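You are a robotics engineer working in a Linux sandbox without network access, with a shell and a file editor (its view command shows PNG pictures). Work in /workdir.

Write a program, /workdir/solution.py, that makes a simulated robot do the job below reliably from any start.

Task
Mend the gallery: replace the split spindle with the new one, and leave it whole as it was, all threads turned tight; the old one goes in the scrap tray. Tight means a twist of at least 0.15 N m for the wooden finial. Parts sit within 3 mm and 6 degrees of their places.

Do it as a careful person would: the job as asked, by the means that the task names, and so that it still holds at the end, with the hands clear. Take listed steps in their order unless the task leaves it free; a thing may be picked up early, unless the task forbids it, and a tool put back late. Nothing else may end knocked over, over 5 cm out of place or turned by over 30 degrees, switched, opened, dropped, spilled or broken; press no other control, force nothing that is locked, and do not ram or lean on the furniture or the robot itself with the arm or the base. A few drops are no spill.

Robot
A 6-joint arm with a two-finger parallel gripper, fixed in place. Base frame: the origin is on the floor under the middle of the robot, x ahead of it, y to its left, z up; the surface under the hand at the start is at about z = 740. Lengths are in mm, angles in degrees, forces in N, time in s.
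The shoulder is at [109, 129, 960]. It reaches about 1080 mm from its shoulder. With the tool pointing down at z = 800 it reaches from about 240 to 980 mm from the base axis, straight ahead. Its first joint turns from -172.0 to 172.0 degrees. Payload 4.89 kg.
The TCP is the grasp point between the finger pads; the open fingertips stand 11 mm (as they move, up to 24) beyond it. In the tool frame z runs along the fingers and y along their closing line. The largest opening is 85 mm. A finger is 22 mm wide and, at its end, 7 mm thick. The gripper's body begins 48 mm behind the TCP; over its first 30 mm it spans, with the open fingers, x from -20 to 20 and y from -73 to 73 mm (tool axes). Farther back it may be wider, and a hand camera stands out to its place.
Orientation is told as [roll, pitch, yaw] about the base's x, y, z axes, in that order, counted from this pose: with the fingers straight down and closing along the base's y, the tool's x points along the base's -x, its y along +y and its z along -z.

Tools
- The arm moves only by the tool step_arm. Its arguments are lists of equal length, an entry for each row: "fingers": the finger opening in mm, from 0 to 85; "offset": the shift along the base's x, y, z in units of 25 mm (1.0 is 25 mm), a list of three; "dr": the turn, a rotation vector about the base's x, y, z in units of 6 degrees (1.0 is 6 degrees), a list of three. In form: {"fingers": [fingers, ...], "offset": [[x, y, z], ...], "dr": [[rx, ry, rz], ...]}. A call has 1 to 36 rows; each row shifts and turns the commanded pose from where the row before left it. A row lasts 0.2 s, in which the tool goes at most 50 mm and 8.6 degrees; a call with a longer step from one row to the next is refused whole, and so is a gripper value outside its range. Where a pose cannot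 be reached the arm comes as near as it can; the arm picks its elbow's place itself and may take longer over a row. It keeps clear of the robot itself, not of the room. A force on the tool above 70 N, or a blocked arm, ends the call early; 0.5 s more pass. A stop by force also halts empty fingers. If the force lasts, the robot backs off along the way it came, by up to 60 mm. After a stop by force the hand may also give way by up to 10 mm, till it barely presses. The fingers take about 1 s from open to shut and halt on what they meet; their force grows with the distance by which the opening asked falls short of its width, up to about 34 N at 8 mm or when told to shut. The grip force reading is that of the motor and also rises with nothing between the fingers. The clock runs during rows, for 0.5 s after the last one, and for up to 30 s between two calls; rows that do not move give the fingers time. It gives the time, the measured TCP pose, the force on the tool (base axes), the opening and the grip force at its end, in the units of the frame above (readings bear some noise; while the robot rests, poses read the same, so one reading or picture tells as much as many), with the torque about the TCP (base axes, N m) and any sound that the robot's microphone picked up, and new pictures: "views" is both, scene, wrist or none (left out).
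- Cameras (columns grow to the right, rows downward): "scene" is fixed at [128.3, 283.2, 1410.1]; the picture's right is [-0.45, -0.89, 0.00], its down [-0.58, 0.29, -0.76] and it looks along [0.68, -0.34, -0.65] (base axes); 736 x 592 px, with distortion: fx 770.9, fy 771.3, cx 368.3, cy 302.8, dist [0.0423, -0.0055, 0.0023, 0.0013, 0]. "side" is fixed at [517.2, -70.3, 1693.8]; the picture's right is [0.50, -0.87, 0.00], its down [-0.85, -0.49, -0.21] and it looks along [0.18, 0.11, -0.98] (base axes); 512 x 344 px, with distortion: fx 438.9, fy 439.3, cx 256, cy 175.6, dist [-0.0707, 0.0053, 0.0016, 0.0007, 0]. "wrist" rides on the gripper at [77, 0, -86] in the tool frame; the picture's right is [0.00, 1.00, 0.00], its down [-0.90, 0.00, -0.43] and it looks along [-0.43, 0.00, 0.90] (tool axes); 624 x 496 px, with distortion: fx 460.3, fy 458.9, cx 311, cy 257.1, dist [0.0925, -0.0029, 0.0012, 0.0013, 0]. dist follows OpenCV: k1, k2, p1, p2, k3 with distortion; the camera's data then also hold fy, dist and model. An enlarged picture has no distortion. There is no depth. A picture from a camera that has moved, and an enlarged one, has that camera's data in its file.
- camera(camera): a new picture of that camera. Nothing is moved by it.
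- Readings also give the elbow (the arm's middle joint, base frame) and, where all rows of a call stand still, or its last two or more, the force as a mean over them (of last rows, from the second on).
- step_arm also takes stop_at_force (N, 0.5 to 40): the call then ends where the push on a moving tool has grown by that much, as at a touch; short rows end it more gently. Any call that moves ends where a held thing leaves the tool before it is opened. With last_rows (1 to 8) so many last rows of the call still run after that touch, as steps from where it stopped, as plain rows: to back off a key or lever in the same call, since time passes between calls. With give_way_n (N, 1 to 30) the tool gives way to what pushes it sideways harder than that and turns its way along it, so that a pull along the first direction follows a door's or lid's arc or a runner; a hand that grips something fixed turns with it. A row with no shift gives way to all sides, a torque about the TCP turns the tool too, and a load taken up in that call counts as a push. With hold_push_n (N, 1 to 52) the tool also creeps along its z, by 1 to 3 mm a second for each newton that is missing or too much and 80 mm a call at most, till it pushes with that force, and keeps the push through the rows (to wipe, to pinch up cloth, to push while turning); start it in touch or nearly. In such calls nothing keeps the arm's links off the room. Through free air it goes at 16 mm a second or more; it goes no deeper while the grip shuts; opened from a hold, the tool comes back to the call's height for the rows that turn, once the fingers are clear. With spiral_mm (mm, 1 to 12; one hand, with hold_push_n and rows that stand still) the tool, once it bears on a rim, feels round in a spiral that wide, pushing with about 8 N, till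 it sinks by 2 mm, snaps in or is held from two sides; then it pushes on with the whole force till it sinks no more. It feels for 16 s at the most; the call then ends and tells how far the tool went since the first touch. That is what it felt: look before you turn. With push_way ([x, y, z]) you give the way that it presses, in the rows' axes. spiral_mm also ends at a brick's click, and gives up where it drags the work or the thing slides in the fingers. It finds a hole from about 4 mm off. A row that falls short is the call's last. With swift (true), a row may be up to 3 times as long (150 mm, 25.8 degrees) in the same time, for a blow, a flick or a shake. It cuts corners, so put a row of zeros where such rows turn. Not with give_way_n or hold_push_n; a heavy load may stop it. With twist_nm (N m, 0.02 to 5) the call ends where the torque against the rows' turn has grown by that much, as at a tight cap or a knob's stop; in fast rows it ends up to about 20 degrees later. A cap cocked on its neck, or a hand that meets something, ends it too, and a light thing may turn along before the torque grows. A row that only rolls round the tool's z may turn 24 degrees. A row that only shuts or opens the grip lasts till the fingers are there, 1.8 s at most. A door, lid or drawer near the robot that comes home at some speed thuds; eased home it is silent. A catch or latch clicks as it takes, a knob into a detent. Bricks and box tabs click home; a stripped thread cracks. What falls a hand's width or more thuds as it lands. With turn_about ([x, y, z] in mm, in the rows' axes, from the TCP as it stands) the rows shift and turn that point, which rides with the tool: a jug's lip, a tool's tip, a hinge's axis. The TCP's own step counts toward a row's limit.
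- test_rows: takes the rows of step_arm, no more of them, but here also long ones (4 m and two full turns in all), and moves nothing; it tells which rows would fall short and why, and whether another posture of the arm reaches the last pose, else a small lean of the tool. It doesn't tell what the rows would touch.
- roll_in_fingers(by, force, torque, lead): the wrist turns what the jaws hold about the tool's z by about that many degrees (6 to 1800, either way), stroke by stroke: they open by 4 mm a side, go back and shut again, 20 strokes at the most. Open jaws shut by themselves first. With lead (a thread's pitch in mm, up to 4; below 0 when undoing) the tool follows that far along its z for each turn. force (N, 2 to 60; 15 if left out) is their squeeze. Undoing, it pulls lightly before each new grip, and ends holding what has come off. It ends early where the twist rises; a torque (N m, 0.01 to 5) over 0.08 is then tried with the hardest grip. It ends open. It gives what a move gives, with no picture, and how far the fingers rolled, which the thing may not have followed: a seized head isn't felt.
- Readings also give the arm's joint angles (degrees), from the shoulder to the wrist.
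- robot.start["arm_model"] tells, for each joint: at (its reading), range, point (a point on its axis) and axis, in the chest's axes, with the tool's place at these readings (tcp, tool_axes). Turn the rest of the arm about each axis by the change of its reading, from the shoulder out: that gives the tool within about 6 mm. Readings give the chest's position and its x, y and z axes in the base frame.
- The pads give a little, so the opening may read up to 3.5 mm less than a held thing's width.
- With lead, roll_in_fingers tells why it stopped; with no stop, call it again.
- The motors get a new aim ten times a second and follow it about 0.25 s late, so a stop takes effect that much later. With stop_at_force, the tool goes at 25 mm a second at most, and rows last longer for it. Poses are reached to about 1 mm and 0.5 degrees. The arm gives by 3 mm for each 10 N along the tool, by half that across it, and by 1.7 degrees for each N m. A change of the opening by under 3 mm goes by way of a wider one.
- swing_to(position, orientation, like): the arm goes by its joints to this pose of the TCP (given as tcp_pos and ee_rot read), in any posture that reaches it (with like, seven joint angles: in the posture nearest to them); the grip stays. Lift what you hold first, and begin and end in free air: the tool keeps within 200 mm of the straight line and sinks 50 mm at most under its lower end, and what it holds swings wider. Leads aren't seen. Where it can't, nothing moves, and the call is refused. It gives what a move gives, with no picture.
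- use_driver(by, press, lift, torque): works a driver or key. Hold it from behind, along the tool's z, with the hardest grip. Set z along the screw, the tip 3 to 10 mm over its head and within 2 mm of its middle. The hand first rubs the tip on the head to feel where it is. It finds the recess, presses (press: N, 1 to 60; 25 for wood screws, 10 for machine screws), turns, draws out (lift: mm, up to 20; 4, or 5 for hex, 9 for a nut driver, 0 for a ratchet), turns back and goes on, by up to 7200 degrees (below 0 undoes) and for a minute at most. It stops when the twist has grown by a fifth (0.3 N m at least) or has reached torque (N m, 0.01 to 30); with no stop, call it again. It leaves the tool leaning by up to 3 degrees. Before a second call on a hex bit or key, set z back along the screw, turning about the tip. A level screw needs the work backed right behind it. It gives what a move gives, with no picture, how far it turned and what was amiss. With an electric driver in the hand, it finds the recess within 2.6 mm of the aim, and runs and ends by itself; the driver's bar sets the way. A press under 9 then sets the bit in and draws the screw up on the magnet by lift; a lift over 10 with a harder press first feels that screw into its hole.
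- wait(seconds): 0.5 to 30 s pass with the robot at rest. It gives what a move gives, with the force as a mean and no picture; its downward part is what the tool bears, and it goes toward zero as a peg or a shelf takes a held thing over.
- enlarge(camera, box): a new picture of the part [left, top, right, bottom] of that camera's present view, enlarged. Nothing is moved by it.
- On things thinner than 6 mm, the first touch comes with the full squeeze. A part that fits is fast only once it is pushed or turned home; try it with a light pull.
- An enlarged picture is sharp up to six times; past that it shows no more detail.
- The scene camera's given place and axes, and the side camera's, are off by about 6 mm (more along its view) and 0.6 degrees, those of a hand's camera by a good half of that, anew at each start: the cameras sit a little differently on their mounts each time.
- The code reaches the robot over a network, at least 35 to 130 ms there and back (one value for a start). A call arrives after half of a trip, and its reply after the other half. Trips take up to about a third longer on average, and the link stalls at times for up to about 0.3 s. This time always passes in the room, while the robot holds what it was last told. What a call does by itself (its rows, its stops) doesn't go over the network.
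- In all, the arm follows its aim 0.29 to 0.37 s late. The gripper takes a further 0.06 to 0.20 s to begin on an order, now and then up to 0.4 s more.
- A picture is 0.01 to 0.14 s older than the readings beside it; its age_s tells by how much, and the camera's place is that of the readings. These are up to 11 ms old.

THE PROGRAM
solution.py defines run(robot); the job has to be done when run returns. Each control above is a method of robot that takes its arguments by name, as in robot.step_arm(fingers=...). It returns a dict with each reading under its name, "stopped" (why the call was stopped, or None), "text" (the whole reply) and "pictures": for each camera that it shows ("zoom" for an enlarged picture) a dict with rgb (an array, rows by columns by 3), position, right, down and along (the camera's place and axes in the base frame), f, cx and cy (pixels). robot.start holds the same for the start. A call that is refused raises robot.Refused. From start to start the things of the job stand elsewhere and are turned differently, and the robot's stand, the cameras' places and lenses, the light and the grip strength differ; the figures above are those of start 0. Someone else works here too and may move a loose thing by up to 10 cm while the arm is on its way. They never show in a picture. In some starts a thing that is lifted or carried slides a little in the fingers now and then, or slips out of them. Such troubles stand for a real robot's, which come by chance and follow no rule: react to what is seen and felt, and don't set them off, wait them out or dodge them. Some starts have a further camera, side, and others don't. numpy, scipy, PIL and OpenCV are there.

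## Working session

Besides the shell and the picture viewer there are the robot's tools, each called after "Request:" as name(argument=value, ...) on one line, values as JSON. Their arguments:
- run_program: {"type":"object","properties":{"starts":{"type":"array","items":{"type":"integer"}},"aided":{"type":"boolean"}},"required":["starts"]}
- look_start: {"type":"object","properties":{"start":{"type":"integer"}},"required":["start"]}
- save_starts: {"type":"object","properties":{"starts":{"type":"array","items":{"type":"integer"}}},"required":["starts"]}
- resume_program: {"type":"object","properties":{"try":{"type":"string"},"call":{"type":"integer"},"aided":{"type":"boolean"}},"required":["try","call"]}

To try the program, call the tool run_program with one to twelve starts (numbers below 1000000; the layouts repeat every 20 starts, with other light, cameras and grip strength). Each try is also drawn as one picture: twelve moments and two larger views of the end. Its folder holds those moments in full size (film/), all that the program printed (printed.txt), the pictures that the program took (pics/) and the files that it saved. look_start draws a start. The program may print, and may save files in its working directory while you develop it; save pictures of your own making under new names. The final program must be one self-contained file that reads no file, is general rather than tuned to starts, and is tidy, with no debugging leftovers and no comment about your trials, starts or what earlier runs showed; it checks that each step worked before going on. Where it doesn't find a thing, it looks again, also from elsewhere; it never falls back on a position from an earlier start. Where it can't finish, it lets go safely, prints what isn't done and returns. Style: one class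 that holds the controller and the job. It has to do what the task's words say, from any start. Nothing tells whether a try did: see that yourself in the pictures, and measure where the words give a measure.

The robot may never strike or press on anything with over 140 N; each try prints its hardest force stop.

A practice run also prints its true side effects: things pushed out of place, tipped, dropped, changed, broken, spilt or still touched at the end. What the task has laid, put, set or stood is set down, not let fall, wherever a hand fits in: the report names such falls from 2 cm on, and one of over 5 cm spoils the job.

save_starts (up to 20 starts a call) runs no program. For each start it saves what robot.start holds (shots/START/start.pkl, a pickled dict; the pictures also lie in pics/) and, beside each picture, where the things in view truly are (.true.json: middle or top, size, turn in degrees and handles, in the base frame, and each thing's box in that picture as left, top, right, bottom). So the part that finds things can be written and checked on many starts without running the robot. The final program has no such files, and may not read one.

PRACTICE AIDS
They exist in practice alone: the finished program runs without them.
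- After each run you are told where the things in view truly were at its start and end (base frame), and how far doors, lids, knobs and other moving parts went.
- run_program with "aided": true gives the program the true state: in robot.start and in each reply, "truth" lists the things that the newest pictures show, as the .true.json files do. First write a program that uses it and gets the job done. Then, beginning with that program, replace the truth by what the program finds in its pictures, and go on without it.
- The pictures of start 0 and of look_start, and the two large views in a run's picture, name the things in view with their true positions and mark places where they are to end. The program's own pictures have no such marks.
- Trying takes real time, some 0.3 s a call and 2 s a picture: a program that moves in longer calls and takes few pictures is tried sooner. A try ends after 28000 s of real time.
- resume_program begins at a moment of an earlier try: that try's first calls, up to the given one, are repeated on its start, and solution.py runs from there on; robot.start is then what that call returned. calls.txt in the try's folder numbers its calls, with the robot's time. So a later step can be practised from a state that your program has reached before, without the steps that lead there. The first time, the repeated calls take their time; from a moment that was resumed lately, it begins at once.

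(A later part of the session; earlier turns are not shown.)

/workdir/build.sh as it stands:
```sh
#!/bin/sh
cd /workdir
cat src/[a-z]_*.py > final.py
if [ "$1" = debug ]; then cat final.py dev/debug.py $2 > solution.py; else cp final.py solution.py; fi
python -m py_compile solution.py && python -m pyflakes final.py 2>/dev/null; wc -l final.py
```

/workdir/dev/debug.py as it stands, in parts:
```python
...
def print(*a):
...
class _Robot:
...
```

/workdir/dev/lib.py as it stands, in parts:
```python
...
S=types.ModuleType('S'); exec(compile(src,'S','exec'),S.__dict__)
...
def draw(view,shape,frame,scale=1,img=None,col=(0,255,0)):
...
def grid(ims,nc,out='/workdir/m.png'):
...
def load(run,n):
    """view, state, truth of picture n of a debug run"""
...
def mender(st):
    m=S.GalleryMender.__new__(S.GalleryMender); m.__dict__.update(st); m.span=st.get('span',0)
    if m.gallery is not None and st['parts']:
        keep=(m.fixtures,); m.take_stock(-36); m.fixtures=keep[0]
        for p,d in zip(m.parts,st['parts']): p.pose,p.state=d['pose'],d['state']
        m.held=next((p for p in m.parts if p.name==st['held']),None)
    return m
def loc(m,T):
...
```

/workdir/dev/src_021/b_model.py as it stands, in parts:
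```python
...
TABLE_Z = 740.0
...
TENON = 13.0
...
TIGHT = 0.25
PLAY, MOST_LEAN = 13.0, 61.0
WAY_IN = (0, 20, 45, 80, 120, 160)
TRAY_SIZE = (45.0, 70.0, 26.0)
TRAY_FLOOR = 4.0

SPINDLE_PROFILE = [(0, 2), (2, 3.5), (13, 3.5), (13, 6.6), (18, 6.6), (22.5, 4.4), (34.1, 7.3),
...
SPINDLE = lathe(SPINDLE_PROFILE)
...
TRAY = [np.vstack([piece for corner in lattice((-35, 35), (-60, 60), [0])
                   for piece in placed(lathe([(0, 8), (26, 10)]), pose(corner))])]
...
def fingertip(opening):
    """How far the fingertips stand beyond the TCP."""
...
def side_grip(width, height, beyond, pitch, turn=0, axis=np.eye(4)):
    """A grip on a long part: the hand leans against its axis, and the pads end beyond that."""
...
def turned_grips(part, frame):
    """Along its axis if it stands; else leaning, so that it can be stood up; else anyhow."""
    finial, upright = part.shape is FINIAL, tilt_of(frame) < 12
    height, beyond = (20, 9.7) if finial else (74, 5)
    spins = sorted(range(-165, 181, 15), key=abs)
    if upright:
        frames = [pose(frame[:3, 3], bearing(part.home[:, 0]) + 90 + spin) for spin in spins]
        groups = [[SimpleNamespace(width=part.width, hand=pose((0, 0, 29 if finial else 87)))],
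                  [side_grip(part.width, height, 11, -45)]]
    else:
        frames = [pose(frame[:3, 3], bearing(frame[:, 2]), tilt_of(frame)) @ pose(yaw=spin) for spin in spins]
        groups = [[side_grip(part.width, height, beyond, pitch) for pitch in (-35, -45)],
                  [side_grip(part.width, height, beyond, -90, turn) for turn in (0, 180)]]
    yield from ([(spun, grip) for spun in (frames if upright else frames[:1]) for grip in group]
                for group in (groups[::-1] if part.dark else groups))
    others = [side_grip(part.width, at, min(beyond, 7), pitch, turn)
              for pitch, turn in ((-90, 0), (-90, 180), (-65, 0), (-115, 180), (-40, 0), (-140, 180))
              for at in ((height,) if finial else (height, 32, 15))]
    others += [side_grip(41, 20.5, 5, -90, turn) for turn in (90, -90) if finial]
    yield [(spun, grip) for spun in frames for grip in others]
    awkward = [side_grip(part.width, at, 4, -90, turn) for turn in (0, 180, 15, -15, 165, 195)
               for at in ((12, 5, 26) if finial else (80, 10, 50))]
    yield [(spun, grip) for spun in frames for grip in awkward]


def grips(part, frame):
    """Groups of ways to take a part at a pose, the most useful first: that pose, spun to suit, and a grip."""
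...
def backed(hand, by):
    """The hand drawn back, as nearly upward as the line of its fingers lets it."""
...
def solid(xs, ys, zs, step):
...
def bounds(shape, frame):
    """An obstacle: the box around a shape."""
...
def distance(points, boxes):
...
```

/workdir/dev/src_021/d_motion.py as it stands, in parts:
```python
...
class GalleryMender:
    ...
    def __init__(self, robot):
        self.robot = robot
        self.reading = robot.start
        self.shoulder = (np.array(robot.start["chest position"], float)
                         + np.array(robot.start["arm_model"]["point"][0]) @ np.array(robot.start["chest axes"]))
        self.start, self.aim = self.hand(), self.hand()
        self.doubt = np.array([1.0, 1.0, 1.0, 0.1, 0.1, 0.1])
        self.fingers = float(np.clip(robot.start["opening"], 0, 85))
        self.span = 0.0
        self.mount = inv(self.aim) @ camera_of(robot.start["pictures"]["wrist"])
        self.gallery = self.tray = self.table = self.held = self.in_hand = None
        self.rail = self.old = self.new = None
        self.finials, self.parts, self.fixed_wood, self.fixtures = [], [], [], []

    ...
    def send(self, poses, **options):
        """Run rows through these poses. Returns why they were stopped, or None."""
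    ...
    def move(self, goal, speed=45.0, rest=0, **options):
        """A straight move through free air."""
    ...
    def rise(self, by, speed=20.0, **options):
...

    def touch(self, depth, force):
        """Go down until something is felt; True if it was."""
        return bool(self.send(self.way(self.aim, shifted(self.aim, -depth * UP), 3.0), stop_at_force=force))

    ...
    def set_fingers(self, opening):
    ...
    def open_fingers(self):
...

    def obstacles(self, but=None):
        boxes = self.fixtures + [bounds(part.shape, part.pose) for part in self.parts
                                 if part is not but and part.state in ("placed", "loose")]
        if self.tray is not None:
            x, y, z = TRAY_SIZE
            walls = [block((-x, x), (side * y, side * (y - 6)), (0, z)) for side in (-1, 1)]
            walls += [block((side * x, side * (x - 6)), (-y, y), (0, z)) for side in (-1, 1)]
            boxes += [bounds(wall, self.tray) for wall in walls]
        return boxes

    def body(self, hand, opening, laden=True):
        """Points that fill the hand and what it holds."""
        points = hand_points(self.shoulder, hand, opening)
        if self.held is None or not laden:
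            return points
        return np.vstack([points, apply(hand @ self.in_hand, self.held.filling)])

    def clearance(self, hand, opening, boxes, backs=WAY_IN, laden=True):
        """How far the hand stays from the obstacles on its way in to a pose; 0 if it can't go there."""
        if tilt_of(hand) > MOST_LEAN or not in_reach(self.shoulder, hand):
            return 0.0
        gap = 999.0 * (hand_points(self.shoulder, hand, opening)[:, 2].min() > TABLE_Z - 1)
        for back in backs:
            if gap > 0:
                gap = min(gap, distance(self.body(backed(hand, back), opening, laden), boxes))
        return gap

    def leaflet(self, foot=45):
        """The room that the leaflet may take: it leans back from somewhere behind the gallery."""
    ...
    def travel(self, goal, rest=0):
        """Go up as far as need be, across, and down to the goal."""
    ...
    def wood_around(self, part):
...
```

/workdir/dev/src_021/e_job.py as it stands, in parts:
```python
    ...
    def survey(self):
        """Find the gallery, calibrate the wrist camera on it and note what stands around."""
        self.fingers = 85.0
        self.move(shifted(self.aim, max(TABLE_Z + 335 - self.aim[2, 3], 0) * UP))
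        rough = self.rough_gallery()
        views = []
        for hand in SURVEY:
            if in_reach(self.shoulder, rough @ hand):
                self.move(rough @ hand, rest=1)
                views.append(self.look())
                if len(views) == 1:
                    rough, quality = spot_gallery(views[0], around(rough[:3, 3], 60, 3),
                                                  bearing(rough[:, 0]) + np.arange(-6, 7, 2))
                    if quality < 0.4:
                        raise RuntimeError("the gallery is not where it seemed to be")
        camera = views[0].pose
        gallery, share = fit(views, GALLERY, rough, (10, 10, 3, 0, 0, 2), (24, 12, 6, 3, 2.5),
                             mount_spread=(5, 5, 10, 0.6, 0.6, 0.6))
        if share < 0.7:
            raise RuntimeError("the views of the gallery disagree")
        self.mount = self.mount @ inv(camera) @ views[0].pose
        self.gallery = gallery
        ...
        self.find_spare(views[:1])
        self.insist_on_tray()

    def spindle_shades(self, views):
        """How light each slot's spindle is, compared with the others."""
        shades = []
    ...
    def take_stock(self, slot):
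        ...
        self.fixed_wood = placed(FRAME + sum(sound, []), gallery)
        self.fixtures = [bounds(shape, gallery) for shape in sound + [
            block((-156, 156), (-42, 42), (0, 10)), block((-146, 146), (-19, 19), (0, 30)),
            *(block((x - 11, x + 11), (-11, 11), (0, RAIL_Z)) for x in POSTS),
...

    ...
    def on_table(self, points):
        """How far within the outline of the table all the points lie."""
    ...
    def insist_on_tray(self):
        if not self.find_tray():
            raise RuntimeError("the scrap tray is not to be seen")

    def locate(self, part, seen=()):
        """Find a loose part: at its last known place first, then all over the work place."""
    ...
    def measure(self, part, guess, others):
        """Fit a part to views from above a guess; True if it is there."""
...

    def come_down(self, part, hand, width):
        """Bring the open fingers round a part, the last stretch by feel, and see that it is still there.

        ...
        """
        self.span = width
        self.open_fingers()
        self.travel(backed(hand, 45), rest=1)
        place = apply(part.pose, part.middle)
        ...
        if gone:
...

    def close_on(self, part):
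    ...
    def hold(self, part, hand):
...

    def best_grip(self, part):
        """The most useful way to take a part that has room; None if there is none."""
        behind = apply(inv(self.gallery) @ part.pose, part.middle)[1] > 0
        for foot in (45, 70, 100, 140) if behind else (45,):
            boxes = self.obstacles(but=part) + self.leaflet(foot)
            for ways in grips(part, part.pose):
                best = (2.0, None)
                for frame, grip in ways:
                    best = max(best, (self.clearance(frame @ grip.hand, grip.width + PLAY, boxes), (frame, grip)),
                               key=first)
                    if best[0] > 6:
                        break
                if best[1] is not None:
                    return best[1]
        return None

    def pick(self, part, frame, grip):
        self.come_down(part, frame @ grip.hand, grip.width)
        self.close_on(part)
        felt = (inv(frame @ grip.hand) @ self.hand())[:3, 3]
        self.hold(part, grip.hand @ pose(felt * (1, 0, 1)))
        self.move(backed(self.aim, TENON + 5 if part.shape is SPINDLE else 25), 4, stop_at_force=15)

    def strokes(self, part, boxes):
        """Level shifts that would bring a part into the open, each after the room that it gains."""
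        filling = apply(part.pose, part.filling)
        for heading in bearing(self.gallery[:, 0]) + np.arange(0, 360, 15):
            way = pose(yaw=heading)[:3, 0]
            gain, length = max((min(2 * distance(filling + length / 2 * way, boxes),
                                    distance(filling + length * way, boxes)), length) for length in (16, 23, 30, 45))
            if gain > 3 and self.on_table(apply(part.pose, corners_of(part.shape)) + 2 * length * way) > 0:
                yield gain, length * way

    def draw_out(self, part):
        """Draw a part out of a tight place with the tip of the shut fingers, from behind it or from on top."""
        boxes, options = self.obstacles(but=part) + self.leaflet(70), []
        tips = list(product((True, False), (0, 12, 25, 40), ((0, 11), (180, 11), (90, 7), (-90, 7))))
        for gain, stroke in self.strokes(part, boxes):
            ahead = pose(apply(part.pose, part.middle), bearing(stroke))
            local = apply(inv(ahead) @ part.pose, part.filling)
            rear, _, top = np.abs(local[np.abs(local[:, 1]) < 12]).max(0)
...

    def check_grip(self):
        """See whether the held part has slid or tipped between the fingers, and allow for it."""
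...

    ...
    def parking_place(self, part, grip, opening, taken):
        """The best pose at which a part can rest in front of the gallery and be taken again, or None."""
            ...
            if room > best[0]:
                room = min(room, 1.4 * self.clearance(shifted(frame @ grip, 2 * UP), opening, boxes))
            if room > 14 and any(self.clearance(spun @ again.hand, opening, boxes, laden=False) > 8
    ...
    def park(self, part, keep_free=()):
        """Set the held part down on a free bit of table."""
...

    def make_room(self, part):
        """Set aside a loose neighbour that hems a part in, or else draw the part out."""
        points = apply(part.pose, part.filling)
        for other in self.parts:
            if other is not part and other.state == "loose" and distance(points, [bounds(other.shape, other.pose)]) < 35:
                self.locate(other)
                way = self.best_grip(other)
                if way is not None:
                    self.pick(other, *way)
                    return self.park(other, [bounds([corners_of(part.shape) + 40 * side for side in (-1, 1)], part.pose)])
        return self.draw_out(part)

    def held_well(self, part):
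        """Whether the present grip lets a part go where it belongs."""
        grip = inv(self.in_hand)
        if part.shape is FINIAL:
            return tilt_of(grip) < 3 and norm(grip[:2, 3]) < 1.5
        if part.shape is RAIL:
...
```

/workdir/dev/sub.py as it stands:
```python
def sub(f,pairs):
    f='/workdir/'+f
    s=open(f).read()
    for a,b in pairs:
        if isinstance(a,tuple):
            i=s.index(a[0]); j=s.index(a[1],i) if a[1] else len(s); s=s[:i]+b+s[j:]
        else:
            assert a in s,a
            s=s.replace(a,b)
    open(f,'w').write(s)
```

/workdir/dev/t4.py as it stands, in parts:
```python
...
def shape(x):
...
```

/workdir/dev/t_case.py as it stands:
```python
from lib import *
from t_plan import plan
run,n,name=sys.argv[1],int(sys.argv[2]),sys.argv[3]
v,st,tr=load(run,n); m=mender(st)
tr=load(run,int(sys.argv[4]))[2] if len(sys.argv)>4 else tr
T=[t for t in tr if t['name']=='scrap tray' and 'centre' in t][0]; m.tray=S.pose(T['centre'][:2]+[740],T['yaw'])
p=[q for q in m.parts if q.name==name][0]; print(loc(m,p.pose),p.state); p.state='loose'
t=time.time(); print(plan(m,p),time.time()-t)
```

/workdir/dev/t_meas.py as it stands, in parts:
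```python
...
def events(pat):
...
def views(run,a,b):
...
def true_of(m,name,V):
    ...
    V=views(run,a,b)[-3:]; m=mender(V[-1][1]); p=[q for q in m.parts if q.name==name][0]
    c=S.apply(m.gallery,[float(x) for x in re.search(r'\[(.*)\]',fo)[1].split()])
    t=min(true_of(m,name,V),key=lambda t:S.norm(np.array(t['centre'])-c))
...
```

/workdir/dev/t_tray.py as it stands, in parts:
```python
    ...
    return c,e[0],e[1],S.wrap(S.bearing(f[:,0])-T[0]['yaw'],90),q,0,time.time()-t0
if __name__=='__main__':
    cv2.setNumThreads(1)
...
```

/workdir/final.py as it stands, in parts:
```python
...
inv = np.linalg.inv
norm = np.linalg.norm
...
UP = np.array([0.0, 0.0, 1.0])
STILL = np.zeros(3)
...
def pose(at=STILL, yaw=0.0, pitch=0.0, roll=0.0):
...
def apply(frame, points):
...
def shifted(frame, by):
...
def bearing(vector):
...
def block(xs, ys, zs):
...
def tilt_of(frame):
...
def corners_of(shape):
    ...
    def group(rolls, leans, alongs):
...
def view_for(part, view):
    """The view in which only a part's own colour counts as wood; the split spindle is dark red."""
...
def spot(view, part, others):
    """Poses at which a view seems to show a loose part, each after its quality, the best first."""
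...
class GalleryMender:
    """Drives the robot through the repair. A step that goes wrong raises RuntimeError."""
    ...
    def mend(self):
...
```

```bash
cd /workdir; ls runs/022_start409/v9[0-5]*.png | tr '\n' ' '; sed -n '927,930p' runs/022_start409/calls.txt | cut -c1-300; python - <<'EOF'
import sys; sys.path.insert(0,'/workdir/dev')
from lib import *
grid([cv2.imread(f'/workdir/runs/022_start{s}/v{n:03d}.png') for s,n in ((409,321),(409,452),(409,921),(409,925),(402,100),(401,247))],3)
EOF
```

```text
runs/022_start409/v901.png runs/022_start409/v904.png runs/022_start409/v906.png runs/022_start409/v908.png runs/022_start409/v918.png runs/022_start409/v921.png runs/022_start409/v923.png runs/022_start409/v925.png runs/022_start409/v935.png runs/022_start409/v938.png runs/022_start409/v940.png runs/022_start409/v942.png runs/022_start409/v945.png runs/022_start409/v948.png runs/022_start409/v950.png runs/022_start409/v952.png 927 1583.6 s step_arm
928 1585.1 s step_arm
929 1587.2 s step_arm
930 1588.3 s step_arm
```

View /workdir/m.png

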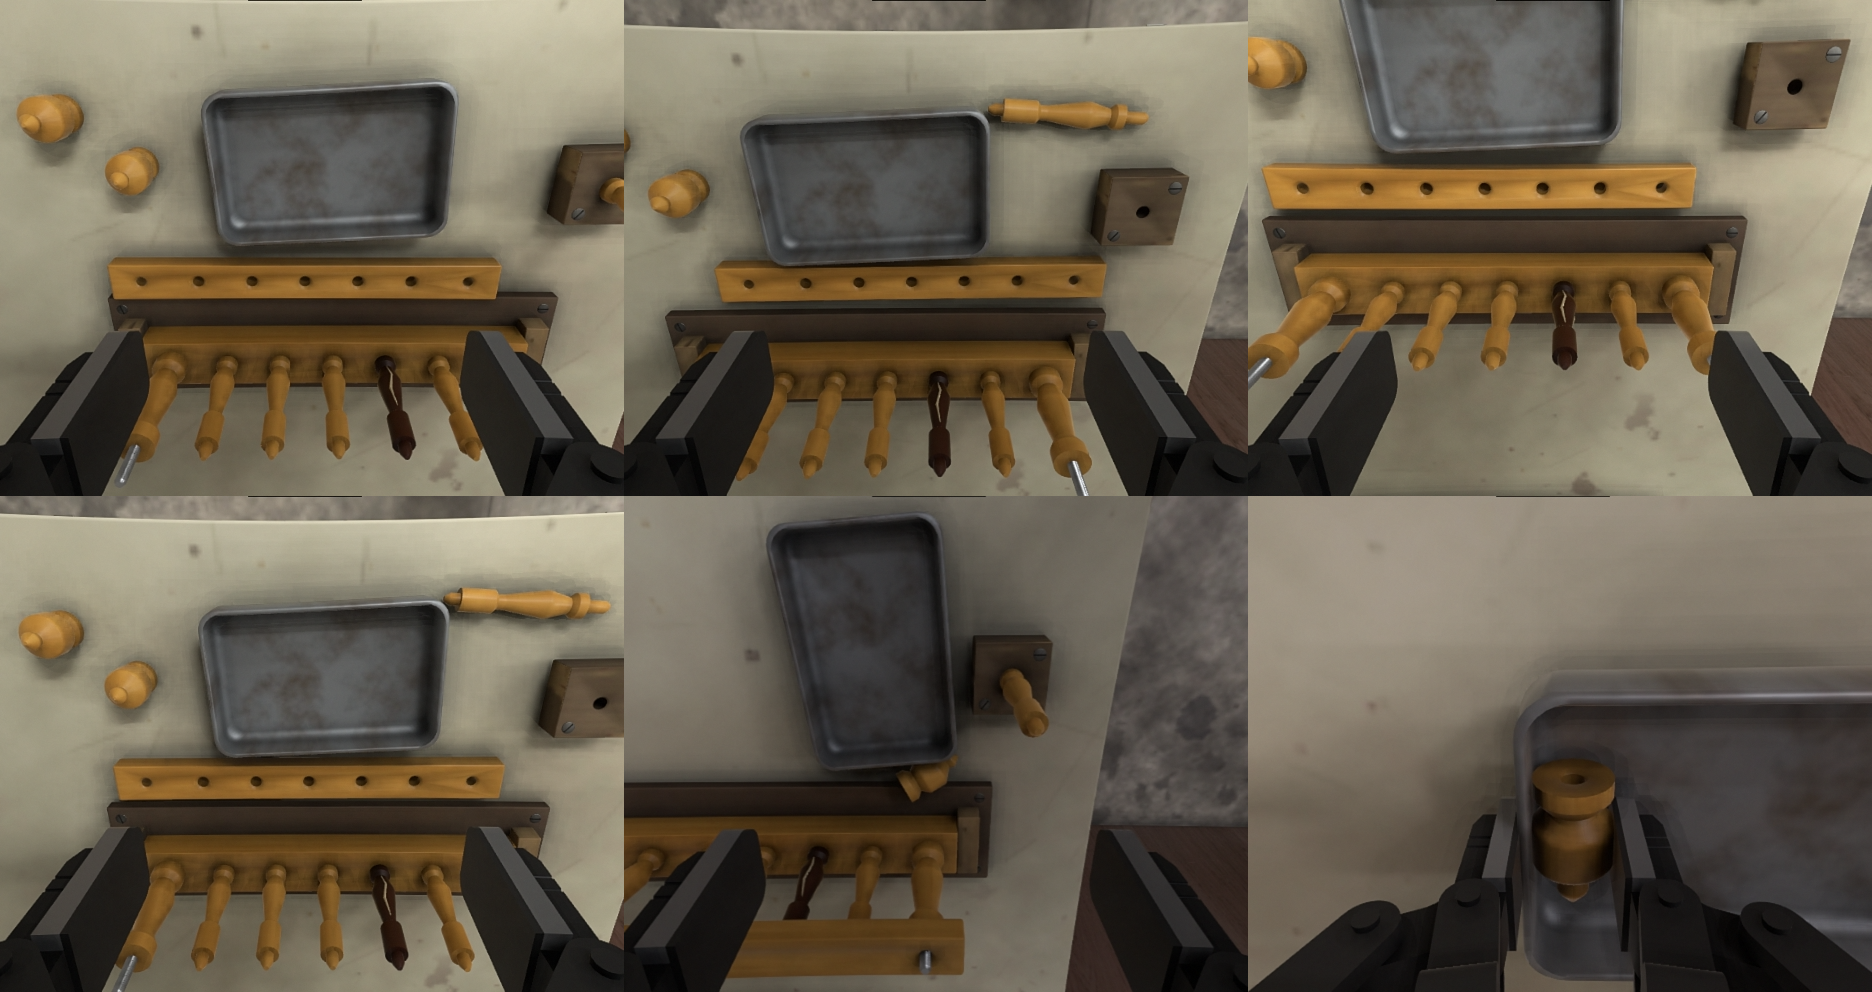

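```bash
cd /workdir/dev; python - <<'EOF'
from sub import sub
sub('src/b_model.py',[('PLAY, MOST_LEAN = 13.0, 61.0','PLAY, TIGHT_PLAY, MOST_LEAN = 13.0, 8.0, 61.0'),
('TRAY_FLOOR = 4.0\n','TRAY_FLOOR, TRAY_LEEWAY = 4.0, 40.0\n')])
sub('src/d_motion.py',[(('    def obstacles','    def body'),'''    def obstacles(self, but=None, tray=True):
        boxes = self.fixtures + [bounds(part.shape, part.pose) for part in self.parts
                                 if part is not but and part.state in ("placed", "loose")]
        if tray and self.tray is not None:
            x, y, z = TRAY_SIZE
            walls = [block((-x, x), (side * y, side * (y - 5)), (0, z)) for side in (-1, 1)]
            walls += [block((side * x, side * (x - 5)), (-y, y), (0, z)) for side in (-1, 1)]
            boxes += [bounds(wall, self.tray) for wall in walls]
        return boxes

'''),
('backs=WAY_IN, laden=True):','backs=WAY_IN, laden=True, sink=1.0):'),
('.min() > TABLE_Z - 1)','.min() > TABLE_Z - sink)'),
('self.gallery = self.tray = self.table = self.held','self.gallery = self.tray = self.tray_home = self.table = self.held'),
('''    def touch(self, depth, force):
        """Go down until something is felt; True if it was."""
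        return bool(self.send(self.way(self.aim, shifted(self.aim, -depth * UP), 3.0), stop_at_force=force))''',
'''    def touch(self, depth, force, speed=3.0):
        """Go down until something is felt; True if it was."""
        return bool(self.send(self.way(self.aim, shifted(self.aim, -depth * UP), speed), stop_at_force=force))'''),
])
sub('src/e_job.py',[
('''        self.insist_on_tray()

    def spindle_shades''','''        self.insist_on_tray()
        self.tray_home = self.tray[:3, 3]

    def spindle_shades'''),
('def come_down(self, part, hand, width):','def come_down(self, part, hand, width, play=PLAY):'),
('''        self.span = width
        self.open_fingers()
''','''        self.span = width
        self.set_fingers(width + play)
'''),
(('    def best_grip','    def check_grip'),'''    def best_grip(self, part):
        """The most useful way to take a part that has room, and the fingers' play; None if there is none."""
        behind = apply(inv(self.gallery) @ part.pose, part.middle)[1] > 0
        for foot in (45, 70, 100, 140) if behind else (45,):
            boxes = self.obstacles(but=part) + self.leaflet(foot)
            for ways, play in product(grips(part, part.pose), (PLAY, TIGHT_PLAY)):
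                best = (2.0, None)
                for frame, grip in ways:
                    gap = self.clearance(frame @ grip.hand, grip.width + play, boxes)
                    if gap > best[0] and self.clearance(frame @ grip.hand, grip.width, boxes, backs=[0]) > 1:
                        best = (gap, (frame, grip, play))
                    if best[0] > 6:
                        break
                if best[1] is not None:
                    return best[1]
        return None

    def pick(self, part, frame, grip, play):
        self.come_down(part, frame @ grip.hand, grip.width, play)
        self.close_on(part)
        felt = (inv(frame @ grip.hand) @ self.hand())[:3, 3]
        self.hold(part, grip.hand @ pose(felt * (1, 0, 1)))
        self.move(backed(self.aim, TENON + 5 if part.shape is SPINDLE else 25), 4, stop_at_force=15)

    def stroke(self, hand, depth, shift, lift=0):
        """Lower the shut fingers to a pose and on by feel, lift them off what they met, and push."""
        self.set_fingers(0)
        self.travel(shifted(hand, 25 * UP))
        if self.touch(25 + depth, 2, 1.5) and lift:
            self.rise(lift, 3)
        self.send(self.way(self.aim, shifted(self.aim, shift), 3), stop_at_force=12)
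        self.move(shifted(self.aim, -2 * shift / norm(shift)), 3)
        self.rise(40, 8)

    def ways_out(self, part, boxes):
        """Level shifts that would bring a part into the open, each after the room that it gains."""
        filling = apply(part.pose, part.filling)
        room = distance(filling, boxes)
        for heading in bearing(self.gallery[:, 0]) + np.arange(0, 360, 15):
            way = pose(yaw=heading)[:3, 0]
            gain, length = max((min(2 * distance(filling + length / 2 * way, boxes),
                                    distance(filling + length * way, boxes)) - room, length)
                               for length in (10, 16, 23, 30, 45))
            if gain > 2 and self.on_table(apply(part.pose, corners_of(part.shape)) + 2 * length * way) > 0:
                yield gain, length * way

    def draw_out(self, part):
        """Draw a part out of a tight place with the tip of the shut fingers, from behind it or from on top."""
        boxes, options = self.obstacles(but=part) + self.leaflet(70), []
        tips = list(product((True, False), (0, 12, 25, 40), ((0, 11), (180, 11), (90, 7), (-90, 7))))
        for gain, shift in self.ways_out(part, boxes):
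            ahead = pose(apply(part.pose, part.middle), bearing(shift))
            local = apply(inv(ahead) @ part.pose, part.filling)
            rear, _, top = np.abs(local[np.abs(local[:, 1]) < 12]).max(0)
            for behind, lean, (turn, half) in tips:
                edge = (-rear - 3, 0, top - 4) if behind else (7, 0, top - 1)
                hand = ahead @ pose(edge, pitch=lean) @ pose((-half, 0, fingertip(0)), turn)
                if all(self.clearance(shifted(hand, by), 0, boxes) > 1 for by in (STILL, shift)):
                    options.append((min(gain, 30) + 12 * behind - lean / 6, hand, top - 4, shift, 3 * behind))
        if not options:
            raise RuntimeError(f"there is no room to take the {part.name}")
        self.stroke(*max(options, key=first)[1:])

    def push_tray(self, part):
        """Push the tray a little away from a part, from inside; True if there was room for that."""
        points, options = apply(part.pose, part.filling), []
        boxes = self.obstacles(tray=False) + self.leaflet()
        for side, length, turn in product(range(4), (35, 22), (90, -90, 0, 180)):
            ahead, reach, across = self.tray @ pose(yaw=90 * side), TRAY_SIZE[side % 2], TRAY_SIZE[1 - side % 2]
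            shift = length * ahead[:3, 0]
            moved = shifted(self.tray, shift)
            gain = distance(points, [bounds(TRAY, moved)]) - distance(points, [bounds(TRAY, self.tray)])
            swept = apply(ahead, solid((reach + 4, reach + length), (-across, across), (2, 26), 8))
            hand = ahead @ pose((reach - 11 - (7 if turn % 180 else 11), 0, 14 + fingertip(0)), turn)
            push = shift + 8 * ahead[:3, 0]
            if (gain > 5 and norm(moved[:3, 3] - self.tray_home) < TRAY_LEEWAY and self.on_table([moved[:3, 3]]) > 25
                    and distance(swept, boxes) > 1
                    and all(self.clearance(shifted(hand, by), 0, boxes) > 3 for by in (STILL, push))):
                options.append((gain + turn % 180 / 90, hand, 0, push))
        if options:
            self.stroke(*max(options, key=first)[1:])
        return bool(options)

'''),
('1.4 * self.clearance(shifted(frame @ grip, 2 * UP), opening, boxes))','1.4 * self.clearance(shifted(frame @ grip, 2 * UP), opening, boxes, sink=8))'),
(('    def make_room','    def held_well'),'''    def make_room(self, part):
        """Shift the tray or set aside a loose part if it hems this one in, or else draw this one out."""
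        points = apply(part.pose, part.filling)
        if distance(points, [bounds(TRAY, self.tray)]) < 20 and self.push_tray(part):
            return
        for other in self.parts:
            gap = distance(points, [bounds(other.shape, other.pose)])
            if other is not part and other.state == "loose" and gap < 35:
                self.locate(other)
                way = self.best_grip(other)
                if way is not None:
                    self.pick(other, *way)
                    self.park(other, [bounds([corners_of(part.shape) + by for by in (-40, 40)], part.pose)])
                    return
        self.draw_out(part)

''')])
EOF
cd ..; ./build.sh
cat > dev/t_plan.py <<'EOF'
import sys,re; sys.path.insert(0,'/workdir/dev')
from lib import *
import warnings; warnings.simplefilter('ignore')
def plan(m,p):
    s=''
    if getattr(m,'tray_home',None) is None: m.tray_home=m.tray[:3,3]
    for k in range(8):
        t=time.time(); w=m.best_grip(p)
        if w is None:
            rec=[]; m.stroke=lambda h,d,sh,l=0:rec.append((h,sh,l))
            if S.distance(S.apply(p.pose,p.filling),[S.bounds(S.TRAY,m.tray)])<20 and m.push_tray(p):
                sh=rec[0][1]; sh=sh*(1-8/S.norm(sh)); m.tray=S.shifted(m.tray,sh); s+=f" tray({(sh@m.gallery[:3,:3])[:2].round()})"; continue
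            near=[o for o in m.parts if o is not p and o.state=='loose' and S.distance(S.apply(p.pose,p.filling),[S.bounds(o.shape,o.pose)])<35 and m.best_grip(o)]
            if near:
                o=near[0]; f,g,_=m.best_grip(o); m.hold(o,g.hand)
                fr=m.parking_place(o,g.hand,g.width+13,[S.bounds([S.corners_of(p.shape)+b for b in (-40,40)],p.pose)]); m.held=None
                if fr is None: s+=' NO ASIDE'; break
                o.pose=fr; o.state='loose'; s+=f' aside({o.name})'; continue
            try: m.draw_out(p)
            except RuntimeError: s+=' NO DRAW'; break
            h,sh,l=rec[0]
            s+=f" draw({'behind' if l else 'top'} t{S.tilt_of(h):.0f} way{(sh@m.gallery[:3,:3])[:2].round(0)} {time.time()-t:.0f}s)"; p.pose=S.shifted(p.pose,sh); continue
        f,g,pl=w; m.hold(p,g.hand); m.span=g.width; p.pose=f; s+=f" grip(t{S.tilt_of(f@g.hand):.0f} rel{S.tilt_of(g.hand):.0f} w{g.width:.0f}{' tight' if pl<13 else ''})"
        if m.held_well(p): s+=' OK'; break
        fr=m.parking_place(p,g.hand,g.width+13,[])
        if fr is None: s+=' NO PARK'; break
        p.pose=fr; p.state='loose'; m.held=None; s+=f" park({S.apply(S.inv(m.gallery)@fr,p.middle)[:2].round(0)} t{S.tilt_of(fr):.0f} {time.time()-t:.0f}s)"
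    return s.replace('. ',' ').replace('.]',']')
def one(e):
    from t_meas import views,true_of
    run,name,a,b,tr,fo=e
    try:
        V=views(run,a,b)[-3:]; m=mender(V[-1][1]); p=[q for q in m.parts if q.name==name][0]
        T=[t for v in V for t in v[2] or [] if t['name']=='scrap tray' and 'centre' in t]
        if T: m.tray=S.pose(T[0]['centre'][:2]+[740],T[0]['yaw'])
        c=S.apply(m.gallery,[float(x) for x in re.search(r'\[(.*)\]',fo)[1].split()])
        t=min(true_of(m,name,V),key=lambda t:S.norm(np.array(t['centre'])-c),default=dict(centre=c,tilt=-1))
        vs=[S.view_for(p,v[0]) for v in V]; oth=m.wood_around(p)
        g=S.spot(vs[2],p,oth)+S.spot(vs[0],p,oth); g=min(g,key=lambda g:S.norm(S.apply(g[1],p.middle)-c))[1] if g else p.home
        if S.norm(c-S.apply(p.home,p.middle))<5: g=p.home
        m.views_of=lambda *a:[v[0] for v in V]
        ok=m.measure(p,g,oth); e=S.norm(S.apply(p.pose,p.middle)-t['centre'])
        s=plan(m,p) if ok else 'NOT FOUND'
    except Exception as x: return f'{run} {name} {a} {x!r}'
    if e>2.5 or 'tight' in s or 'tray' in s or 'draw' in s or 'OK' not in s or abs(t['tilt']-S.tilt_of(p.pose))>5 and t['tilt']>0 and 0: return f"{run[:3]}_{run[-3:]} {name} {a} {t['tilt']} e{e:.1f} {s}"
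if __name__=='__main__':
  from t_meas import events
  from multiprocessing import Pool
  E=[e for r in sys.argv[1].split(',') for e in events(r) if len(sys.argv)<3 or re.search(sys.argv[2],e[0]+e[1])]
  print(len(E)); cv2.setNumThreads(1)
  with Pool(2) as P:
    for r in P.imap(one,E):
        if r: print(r,flush=True)
EOF
cd dev; OMP_NUM_THREADS=1 timeout 560 python t_plan.py 022
```

```text
1490 final.py
49
022_401 right finial 231 90 e0.9  tray([-35  -3]) grip(t0 rel90 w41) park([ -10 -130] t90 1s) grip(t55 rel35 w24) park([ 120 -160] t0 0s) grip(t0 rel0 w24) OK
022_402 left finial 90 108 e0.8  tray([  3 -35]) grip(t21 rel90 w24) park([  10 -130] t90 1s) grip(t55 rel35 w24) park([  10 -130] t0 1s) grip(t0 rel0 w24) OK
022_403 hand rail 315 0 e0.5  draw(behind t12 way[ 12 -43] 4s) grip(t0 rel0 w26) OK
022_403 split spindle 376 0 e0.4  grip(t45 rel45 w13 tight) OK
022_403 split spindle 392 0 e0.3  grip(t45 rel45 w13 tight) OK
022_409 left finial 89 0 e38.8 NOT FOUND
022_409 left finial 125 0 e38.8 NOT FOUND
022_409 hand rail 311 -1 e0.5  tray([  2 -35]) draw(behind t40 way[ -0 -23] 4s) grip(t45 rel135 w26 tight) park([  0 -80] t90 0s) grip(t45 rel45 w26) park([210 -70] t0 1s) grip(t0 rel0 w26) OK
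022_412 right finial 202 0 e2.6  grip(t36 rel90 w24) park([ 170 -130] t90 0s) grip(t55 rel35 w24) park([ 170 -130] t0 0s) grip(t0 rel0 w24) OK
022_416 right finial 175 0 e0.9  draw(behind t0 way[-32 -32] 3s) grip(t0 rel0 w24) OK
022_417 split spindle 313 82 e143.4 NOT FOUND
022_417 left finial 619 90 e1.4  tray([22  3]) grip(t15 rel90 w24 tight) park([ 130 -130] t90 2s) grip(t55 rel35 w24) park([-80 -80] t0 1s) grip(t0 rel0 w24) OK
```

```bash
cd /workdir/dev; python - <<'EOF'
from sub import sub
sub('src/e_job.py',[('''        points, options = apply(part.pose, part.filling), []
        boxes = self.obstacles(tray=False) + self.leaflet()
''','''        points, box = apply(part.pose, part.filling), [bounds(TRAY, self.tray)]
        if distance(points, box) > 20 or distance([apply(part.pose, part.middle)], box) == 0:
            return False
        boxes, options = self.obstacles(tray=False) + self.leaflet(), []
'''),
('distance(points, [bounds(TRAY, self.tray)])\n','distance(points, box)\n'),
('''        if distance(points, [bounds(TRAY, self.tray)]) < 20 and self.push_tray(part):
''','''        if self.push_tray(part):
'''),
('self.on_table([moved[:3, 3]]) > 25','self.on_table([moved[:3, 3]]) > 30')])
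EOF
OMP_NUM_THREADS=1 timeout 570 python t_plan.py 022,020,019 'finial|rail|new'
```

```text
76
022_401 right finial 231 90 e0.9  draw(top t0 way[-23  -0] 6s) grip(t0 rel90 w24 tight) park([  30 -130] t90 0s) grip(t55 rel35 w24) park([  40 -130] t0 0s) grip(t0 rel0 w24) OK
022_402 left finial 90 108 e0.8  tray([  3 -35]) grip(t21 rel90 w24) park([  10 -130] t90 1s) grip(t55 rel35 w24) park([  10 -130] t0 1s) grip(t0 rel0 w24) OK
022_403 hand rail 315 0 e0.5  draw(behind t12 way[ 12 -43] 5s) grip(t0 rel0 w26) OK
022_409 left finial 89 0 e38.8 NOT FOUND
022_409 left finial 125 0 e38.8 NOT FOUND
022_409 hand rail 311 -1 e0.5  tray([  2 -35]) draw(behind t40 way[ -0 -23] 4s) grip(t45 rel135 w26 tight) park([  0 -80] t90 0s) grip(t45 rel45 w26) park([210 -70] t0 2s) grip(t0 rel0 w26) OK
022_412 right finial 202 0 e2.6  grip(t36 rel90 w24) park([ 170 -130] t90 0s) grip(t55 rel35 w24) park([ 170 -130] t0 0s) grip(t0 rel0 w24) OK
022_416 right finial 175 0 e0.9  draw(behind t0 way[-32 -32] 5s) grip(t0 rel0 w24) OK
022_417 left finial 619 90 e1.4  tray([22  3]) grip(t15 rel90 w24 tight) park([ 130 -130] t90 3s) grip(t55 rel35 w24) park([-80 -80] t0 1s) grip(t0 rel0 w24) OK
020_226 left finial 89 59 e2.5  grip(t9 rel90 w24) park([ -90 -130] t90 0s) grip(t55 rel35 w24) park([ -80 -130] t0 0s) grip(t0 rel0 w24) OK
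020_226 right finial 218 0 e34.4 NOT FOUND
```

```bash
cd /workdir/dev; cat > t_nom.py <<'EOF'
from lib import *
import re
from t_plan import plan
for d in sorted(glob.glob('/workdir/runs/021_start*')):
    run=os.path.basename(d); out=[]
    L=open(d+'/log.txt').read()
    for name in ('hand rail','split spindle','new spindle'):
        n=int(re.search(rf" pick\['{name}.*call=(\d+)|^pick\['{name}.*call=(\d+)",L,re.M).group(0).split('call=')[1])
        k=max(int(f[-7:-4]) for f in glob.glob(d+'/v*.pkl') if int(f[-7:-4])<n)
        v,st,tr=load(run,k); m=mender(st); p=[q for q in m.parts if q.name==name][0]
        f,g,pl=m.best_grip(p); out.append(f"{name[:5]} t{S.tilt_of(f@g.hand):.0f} y{S.bearing((S.inv(m.gallery)@f@g.hand)[:,0]):.0f} p{pl:.0f} c{m.clearance(f@g.hand,g.width+pl,m.obstacles(but=p)+m.leaflet()):.1f}")
    print(run,out, re.search(r"pick\['split.*?(y\S+ t\S+)",L)[1])
EOF
python t_nom.py
```

```text
021_start300 ['hand  t0 y0 p13 c12.2', 'split t45 y90 p8 c3.2', 'new s t0 y90 p13 c51.3'] y-0.1 t45.1
021_start301 ['hand  t0 y0 p13 c12.2', 'split t45 y90 p8 c3.2', 'new s t0 y90 p13 c43.8'] y0.1 t45.0
021_start302 ['hand  t0 y-0 p13 c12.2', 'split t45 y90 p8 c3.2', 'new s t0 y90 p13 c48.4'] y-0.0 t45.0
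021_start303 ['hand  t0 y0 p13 c12.2', 'split t45 y90 p8 c3.2', 'new s t0 y90 p13 c44.9'] y0.1 t44.8
021_start306 ['hand  t0 y-0 p13 c12.2', 'split t45 y90 p8 c3.2', 'new s t0 y90 p13 c51.4'] y-0.1 t44.9
021_start307 ['hand  t0 y0 p13 c12.2', 'split t45 y90 p8 c3.2', 'new s t0 y90 p13 c51.8'] y-0.3 t45.2
021_start308 ['hand  t0 y-0 p13 c12.2', 'split t45 y90 p8 c3.2', 'new s t0 y90 p13 c51.1'] y-0.1 t44.9
021_start309 ['hand  t0 y-0 p13 c12.2', 'split t45 y90 p8 c3.2', 'new s t0 y90 p13 c45.5'] y-0.0 t45.0
021_start312 ['hand  t0 y0 p13 c12.2', 'split t45 y90 p8 c3.2', 'new s t0 y90 p13 c51.9'] y0.1 t45.0
021_start316 ['hand  t0 y0 p13 c12.2', 'split t45 y90 p8 c3.2', 'new s t0 y90 p13 c51.4'] y0.1 t45.0
021_start317 ['hand  t0 y-0 p13 c12.2', 'split t45 y90 p8 c3.2', 'new s t0 y90 p13 c52.1'] y0.2 t44.9
021_start318 ['hand  t0 y0 p13 c12.2', 'split t45 y90 p8 c3.2', 'new s t0 y90 p13 c51.5'] y-0.1 t44.8
```

```bash
cd /workdir/dev; python - <<'EOF'
from sub import sub
sub('src/e_job.py',[('''        self.fixtures = [bounds(shape, gallery) for shape in sound + [
''','''        bodies, pegs = [shape[:-3] for shape in sound], [shape[-2:] for shape in sound]
        self.fixtures = [bounds(shape, gallery) for shape in bodies + pegs + [
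''')])
sub('dev/lib.py',[("keep=(m.fixtures,); m.take_stock(-36); m.fixtures=keep[0]","old=m.fixtures; m.take_stock(-36); m.fixtures+=[b for b in old if abs(b.high[0]-28)<.01]")])
EOF
python t_nom.py | head -4; python - <<'EOF'
from lib import *
v,st,tr=load('021_start300',32); m=mender(st); p=m.old
for q in m.finials+[m.rail]: q.state='lost'
for f,g in next(S.grips(p,p.pose)):
    b=m.obstacles(but=p)+m.leaflet(); h=f@g.hand
    c=[m.clearance(h,g.width+13,b),m.clearance(h,g.width+8,b),m.clearance(h,g.width,b,backs=[0])]
    if max(c)>0: print(loc(m,h),np.array(c))
EOF
```

```text
021_start300 ['hand  t0 y0 p13 c12.2', 'split t45 y90 p8 c3.2', 'new s t0 y90 p13 c51.3'] y-0.1 t45.1
021_start301 ['hand  t0 y0 p13 c12.2', 'split t45 y90 p8 c3.2', 'new s t0 y90 p13 c43.8'] y0.1 t45.0
021_start302 ['hand  t0 y-0 p13 c12.2', 'split t45 y90 p8 c3.2', 'new s t0 y90 p13 c48.4'] y-0.0 t45.0
021_start303 ['hand  t0 y0 p13 c12.2', 'split t45 y90 p8 c3.2', 'new s t0 y90 p13 c44.9'] y0.1 t44.8
[-36.  -13.7 100.2] y90.0 t45.0 [0.7 3.2 7.2]
[-39.5 -13.2 100.2] y75.0 t45.0 [0.   0.39 4.33]
[-32.5 -13.2 100.2] y105.0 t45.0 [0.   0.39 4.33]
[-49.7   0.  100.2] y0.0 t45.0 [5.71 3.2  0.  ]
```

```bash
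cd /workdir/dev; python - <<'EOF'
from sub import sub
sub('src/e_job.py',[('grip.width, boxes, backs=[0]) > 1:','grip.width, boxes, backs=[0]) > 0:')])
sub('src/b_model.py',[('[side_grip(part.width, height, 11, -45)]]','[side_grip(part.width, 20 if finial else 76, 11, -45)]]')])
EOF
python t_nom.py; OMP_NUM_THREADS=1 timeout 500 python t_plan.py 022 '401|402|409|split'; python t_case.py 020_start221 255 'right finial' 246
```

```text
021_start300 ['hand  t0 y0 p13 c12.2', 'split t45 y0 p13 c6.0', 'new s t0 y90 p13 c51.3'] y-0.1 t45.1
021_start301 ['hand  t0 y0 p13 c12.2', 'split t45 y-0 p13 c6.0', 'new s t0 y90 p13 c43.8'] y0.1 t45.0
021_start302 ['hand  t0 y-0 p13 c12.2', 'split t45 y0 p13 c6.0', 'new s t0 y90 p13 c48.4'] y-0.0 t45.0
021_start303 ['hand  t0 y0 p13 c12.2', 'split t45 y0 p13 c6.0', 'new s t0 y90 p13 c44.9'] y0.1 t44.8
021_start306 ['hand  t0 y-0 p13 c12.2', 'split t45 y-0 p13 c6.0', 'new s t0 y90 p13 c51.4'] y-0.1 t44.9
021_start307 ['hand  t0 y0 p13 c12.2', 'split t45 y-0 p13 c6.0', 'new s t0 y90 p13 c51.8'] y-0.3 t45.2
021_start308 ['hand  t0 y-0 p13 c12.2', 'split t45 y-0 p13 c6.0', 'new s t0 y90 p13 c51.1'] y-0.1 t44.9
021_start309 ['hand  t0 y-0 p13 c12.2', 'split t45 y-0 p13 c6.0', 'new s t0 y90 p13 c45.5'] y-0.0 t45.0
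021_start312 ['hand  t0 y0 p13 c12.2', 'split t45 y-0 p13 c6.0', 'new s t0 y90 p13 c51.9'] y0.1 t45.0
021_start316 ['hand  t0 y0 p13 c12.2', 'split t45 y0 p13 c6.0', 'new s t0 y90 p13 c51.4'] y0.1 t45.0
021_start317 ['hand  t0 y-0 p13 c12.2', 'split t45 y-0 p13 c6.0', 'new s t0 y90 p13 c52.1'] y0.2 t44.9
021_start318 ['hand  t0 y0 p13 c12.2', 'split t45 y-0 p13 c6.0', 'new s t0 y90 p13 c51.5'] y-0.1 t44.8
13
022_401 right finial 231 90 e0.9  draw(top t0 way[-23  -0] 7s) grip(t0 rel90 w24 tight) park([  30 -130] t90 0s) grip(t55 rel35 w24) park([  40 -130] t0 0s) grip(t0 rel0 w24) OK
022_402 left finial 90 108 e0.8  tray([  3 -35]) grip(t21 rel90 w24) park([  10 -130] t90 1s) grip(t55 rel35 w24) park([  10 -130] t0 1s) grip(t0 rel0 w24) OK
022_409 left finial 89 0 e38.8 NOT FOUND
022_409 left finial 125 0 e38.8 NOT FOUND
022_409 hand rail 311 -1 e0.5  tray([  2 -35]) draw(behind t40 way[ -0 -23] 4s) grip(t45 rel135 w26 tight) park([  0 -80] t90 0s) grip(t45 rel45 w26) park([210 -70] t0 2s) grip(t0 rel0 w26) OK
022_417 split spindle 313 82 e143.4 NOT FOUND
[  69.5 -121.2   40.1] y-108.9 t90.6 held
 grip(t15 rel90 w24) park([   0 -130] t90 1s) grip(t55 rel35 w24) park([  10 -130] t0 0s) grip(t0 rel0 w24) OK 1.2141168117523193
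```

```bash
cd /workdir; cat > dev/resume.py <<'EOF'


# ---- resume hook (practice only)
import re as _re
def run(robot):
    RUN,N,STEP,ONLY=open('/workdir/dev/resume.txt').read().strip().split('|')
    p,cam,st,tr=pickle.load(open(f'/workdir/runs/{RUN}/v{int(N):03d}.pkl','rb'))
    r=_Robot(robot); m=GalleryMender.__new__(GalleryMender); m.__dict__.update(st); m.robot=r; r.m=m; m._d=0
    old=m.fixtures; m.take_stock(-36); m.fixtures+=[b for b in old if abs(b.high[0]-28)<.01]
    for q,d in zip(m.parts,st['parts']): q.pose,q.state=d['pose'],d['state']
    m.held=next((q for q in m.parts if q.name==st['held']),None)
    if getattr(m,'tray_home',None) is None: m.tray_home=m.tray[:3,3]
    r.start=dict(robot.start,pictures=dict(wrist=0,scene=0))
    att=GalleryMender.attempt; on=[0]
    def attempt(m,name,step,*a):
        if name==STEP: on[0]=1
        if not on[0] or on[0]==2 and name!='Withdraw': return True
        ok=att(m,name,step,*a); print(f"STEP {name} {ok}")
        if name==ONLY: on[0]=2
        return ok
    GalleryMender.attempt=attempt
    m.mend()
EOF
./build.sh debug dev/resume.py; echo '022_start402|90|take off the left finial|take off the left finial' > dev/resume.txt; sed -n 88,91p runs/022_start402/calls.txt; sed -n 310,312p runs/022_start409/calls.txt;  sed -n 230,232p runs/022_start401/calls.txt; sed -n 434,436p runs/022_start412/calls.txt
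```

```text
1493 final.py
88 152.5 s step_arm
89 153.6 s step_arm
90 153.7 s camera
91 155.7 s step_arm
310 504.7 s step_arm
311 504.8 s camera
312 506.8 s step_arm
230 407.6 s step_arm
231 407.7 s camera
232 409.3 s step_arm
434 700.2 s step_arm
435 700.4 s camera
436 702.8 s step_arm
```

Request:
resume_program(try="022_start402", call=90, aided=true)

```text
start 402: the program ran to its end; ended at 299 s after 104 calls; force stops 0; side effects: none; picture: runs/023_start402/film.png
truly, at the start (base frame, mm): spindle middle [298.0, 605.0, 803.0], turned 0.0 degrees; spindle middle [210.0, 485.0, 794.0], turned 0.0 degrees; spindle middle [370.0, 605.0, 803.0], turned 0.0 degrees; spindle middle [406.0, 605.0, 803.0], turned 0.0 degrees; spindle middle [442.0, 605.0, 803.0], turned 0.0 degrees; gallery hand rail middle [370.0, 605.0, 848.0], turned 0.0 degrees; wooden finial middle [260.0, 605.0, 875.0], turned 0.0 degrees; wooden finial middle [480.0, 605.0, 875.0], turned 0.0 degrees; split spindle middle [334.0, 605.0, 803.0], turned 0.0 degrees; scrap tray top [291.0, 471.0, 744.0], turned 5.0 degrees; scrap tray middle [291.0, 471.0, 753.0], turned 5.0 degrees
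truly, at the end (base frame, mm): spindle middle [298.0, 605.0, 803.0], turned 0.0 degrees; spindle middle [210.0, 485.0, 794.0], turned 0.0 degrees; spindle middle [370.0, 605.0, 803.0], turned 0.0 degrees; spindle middle [406.0, 605.0, 803.0], turned 0.0 degrees; spindle middle [442.0, 605.0, 803.0], turned 0.0 degrees; gallery hand rail middle [370.0, 605.0, 848.0], turned 0.0 degrees; wooden finial middle [291.0, 524.0, 760.0], turned 15.0 degrees; wooden finial middle [480.0, 605.0, 875.0], turned 0.0 degrees; split spindle middle [334.0, 605.0, 803.0], turned 0.0 degrees; scrap tray top [295.0, 429.0, 744.0], turned 4.0 degrees; scrap tray middle [295.0, 429.0, 753.0], turned 4.0 degrees
The gallery is mended.
```

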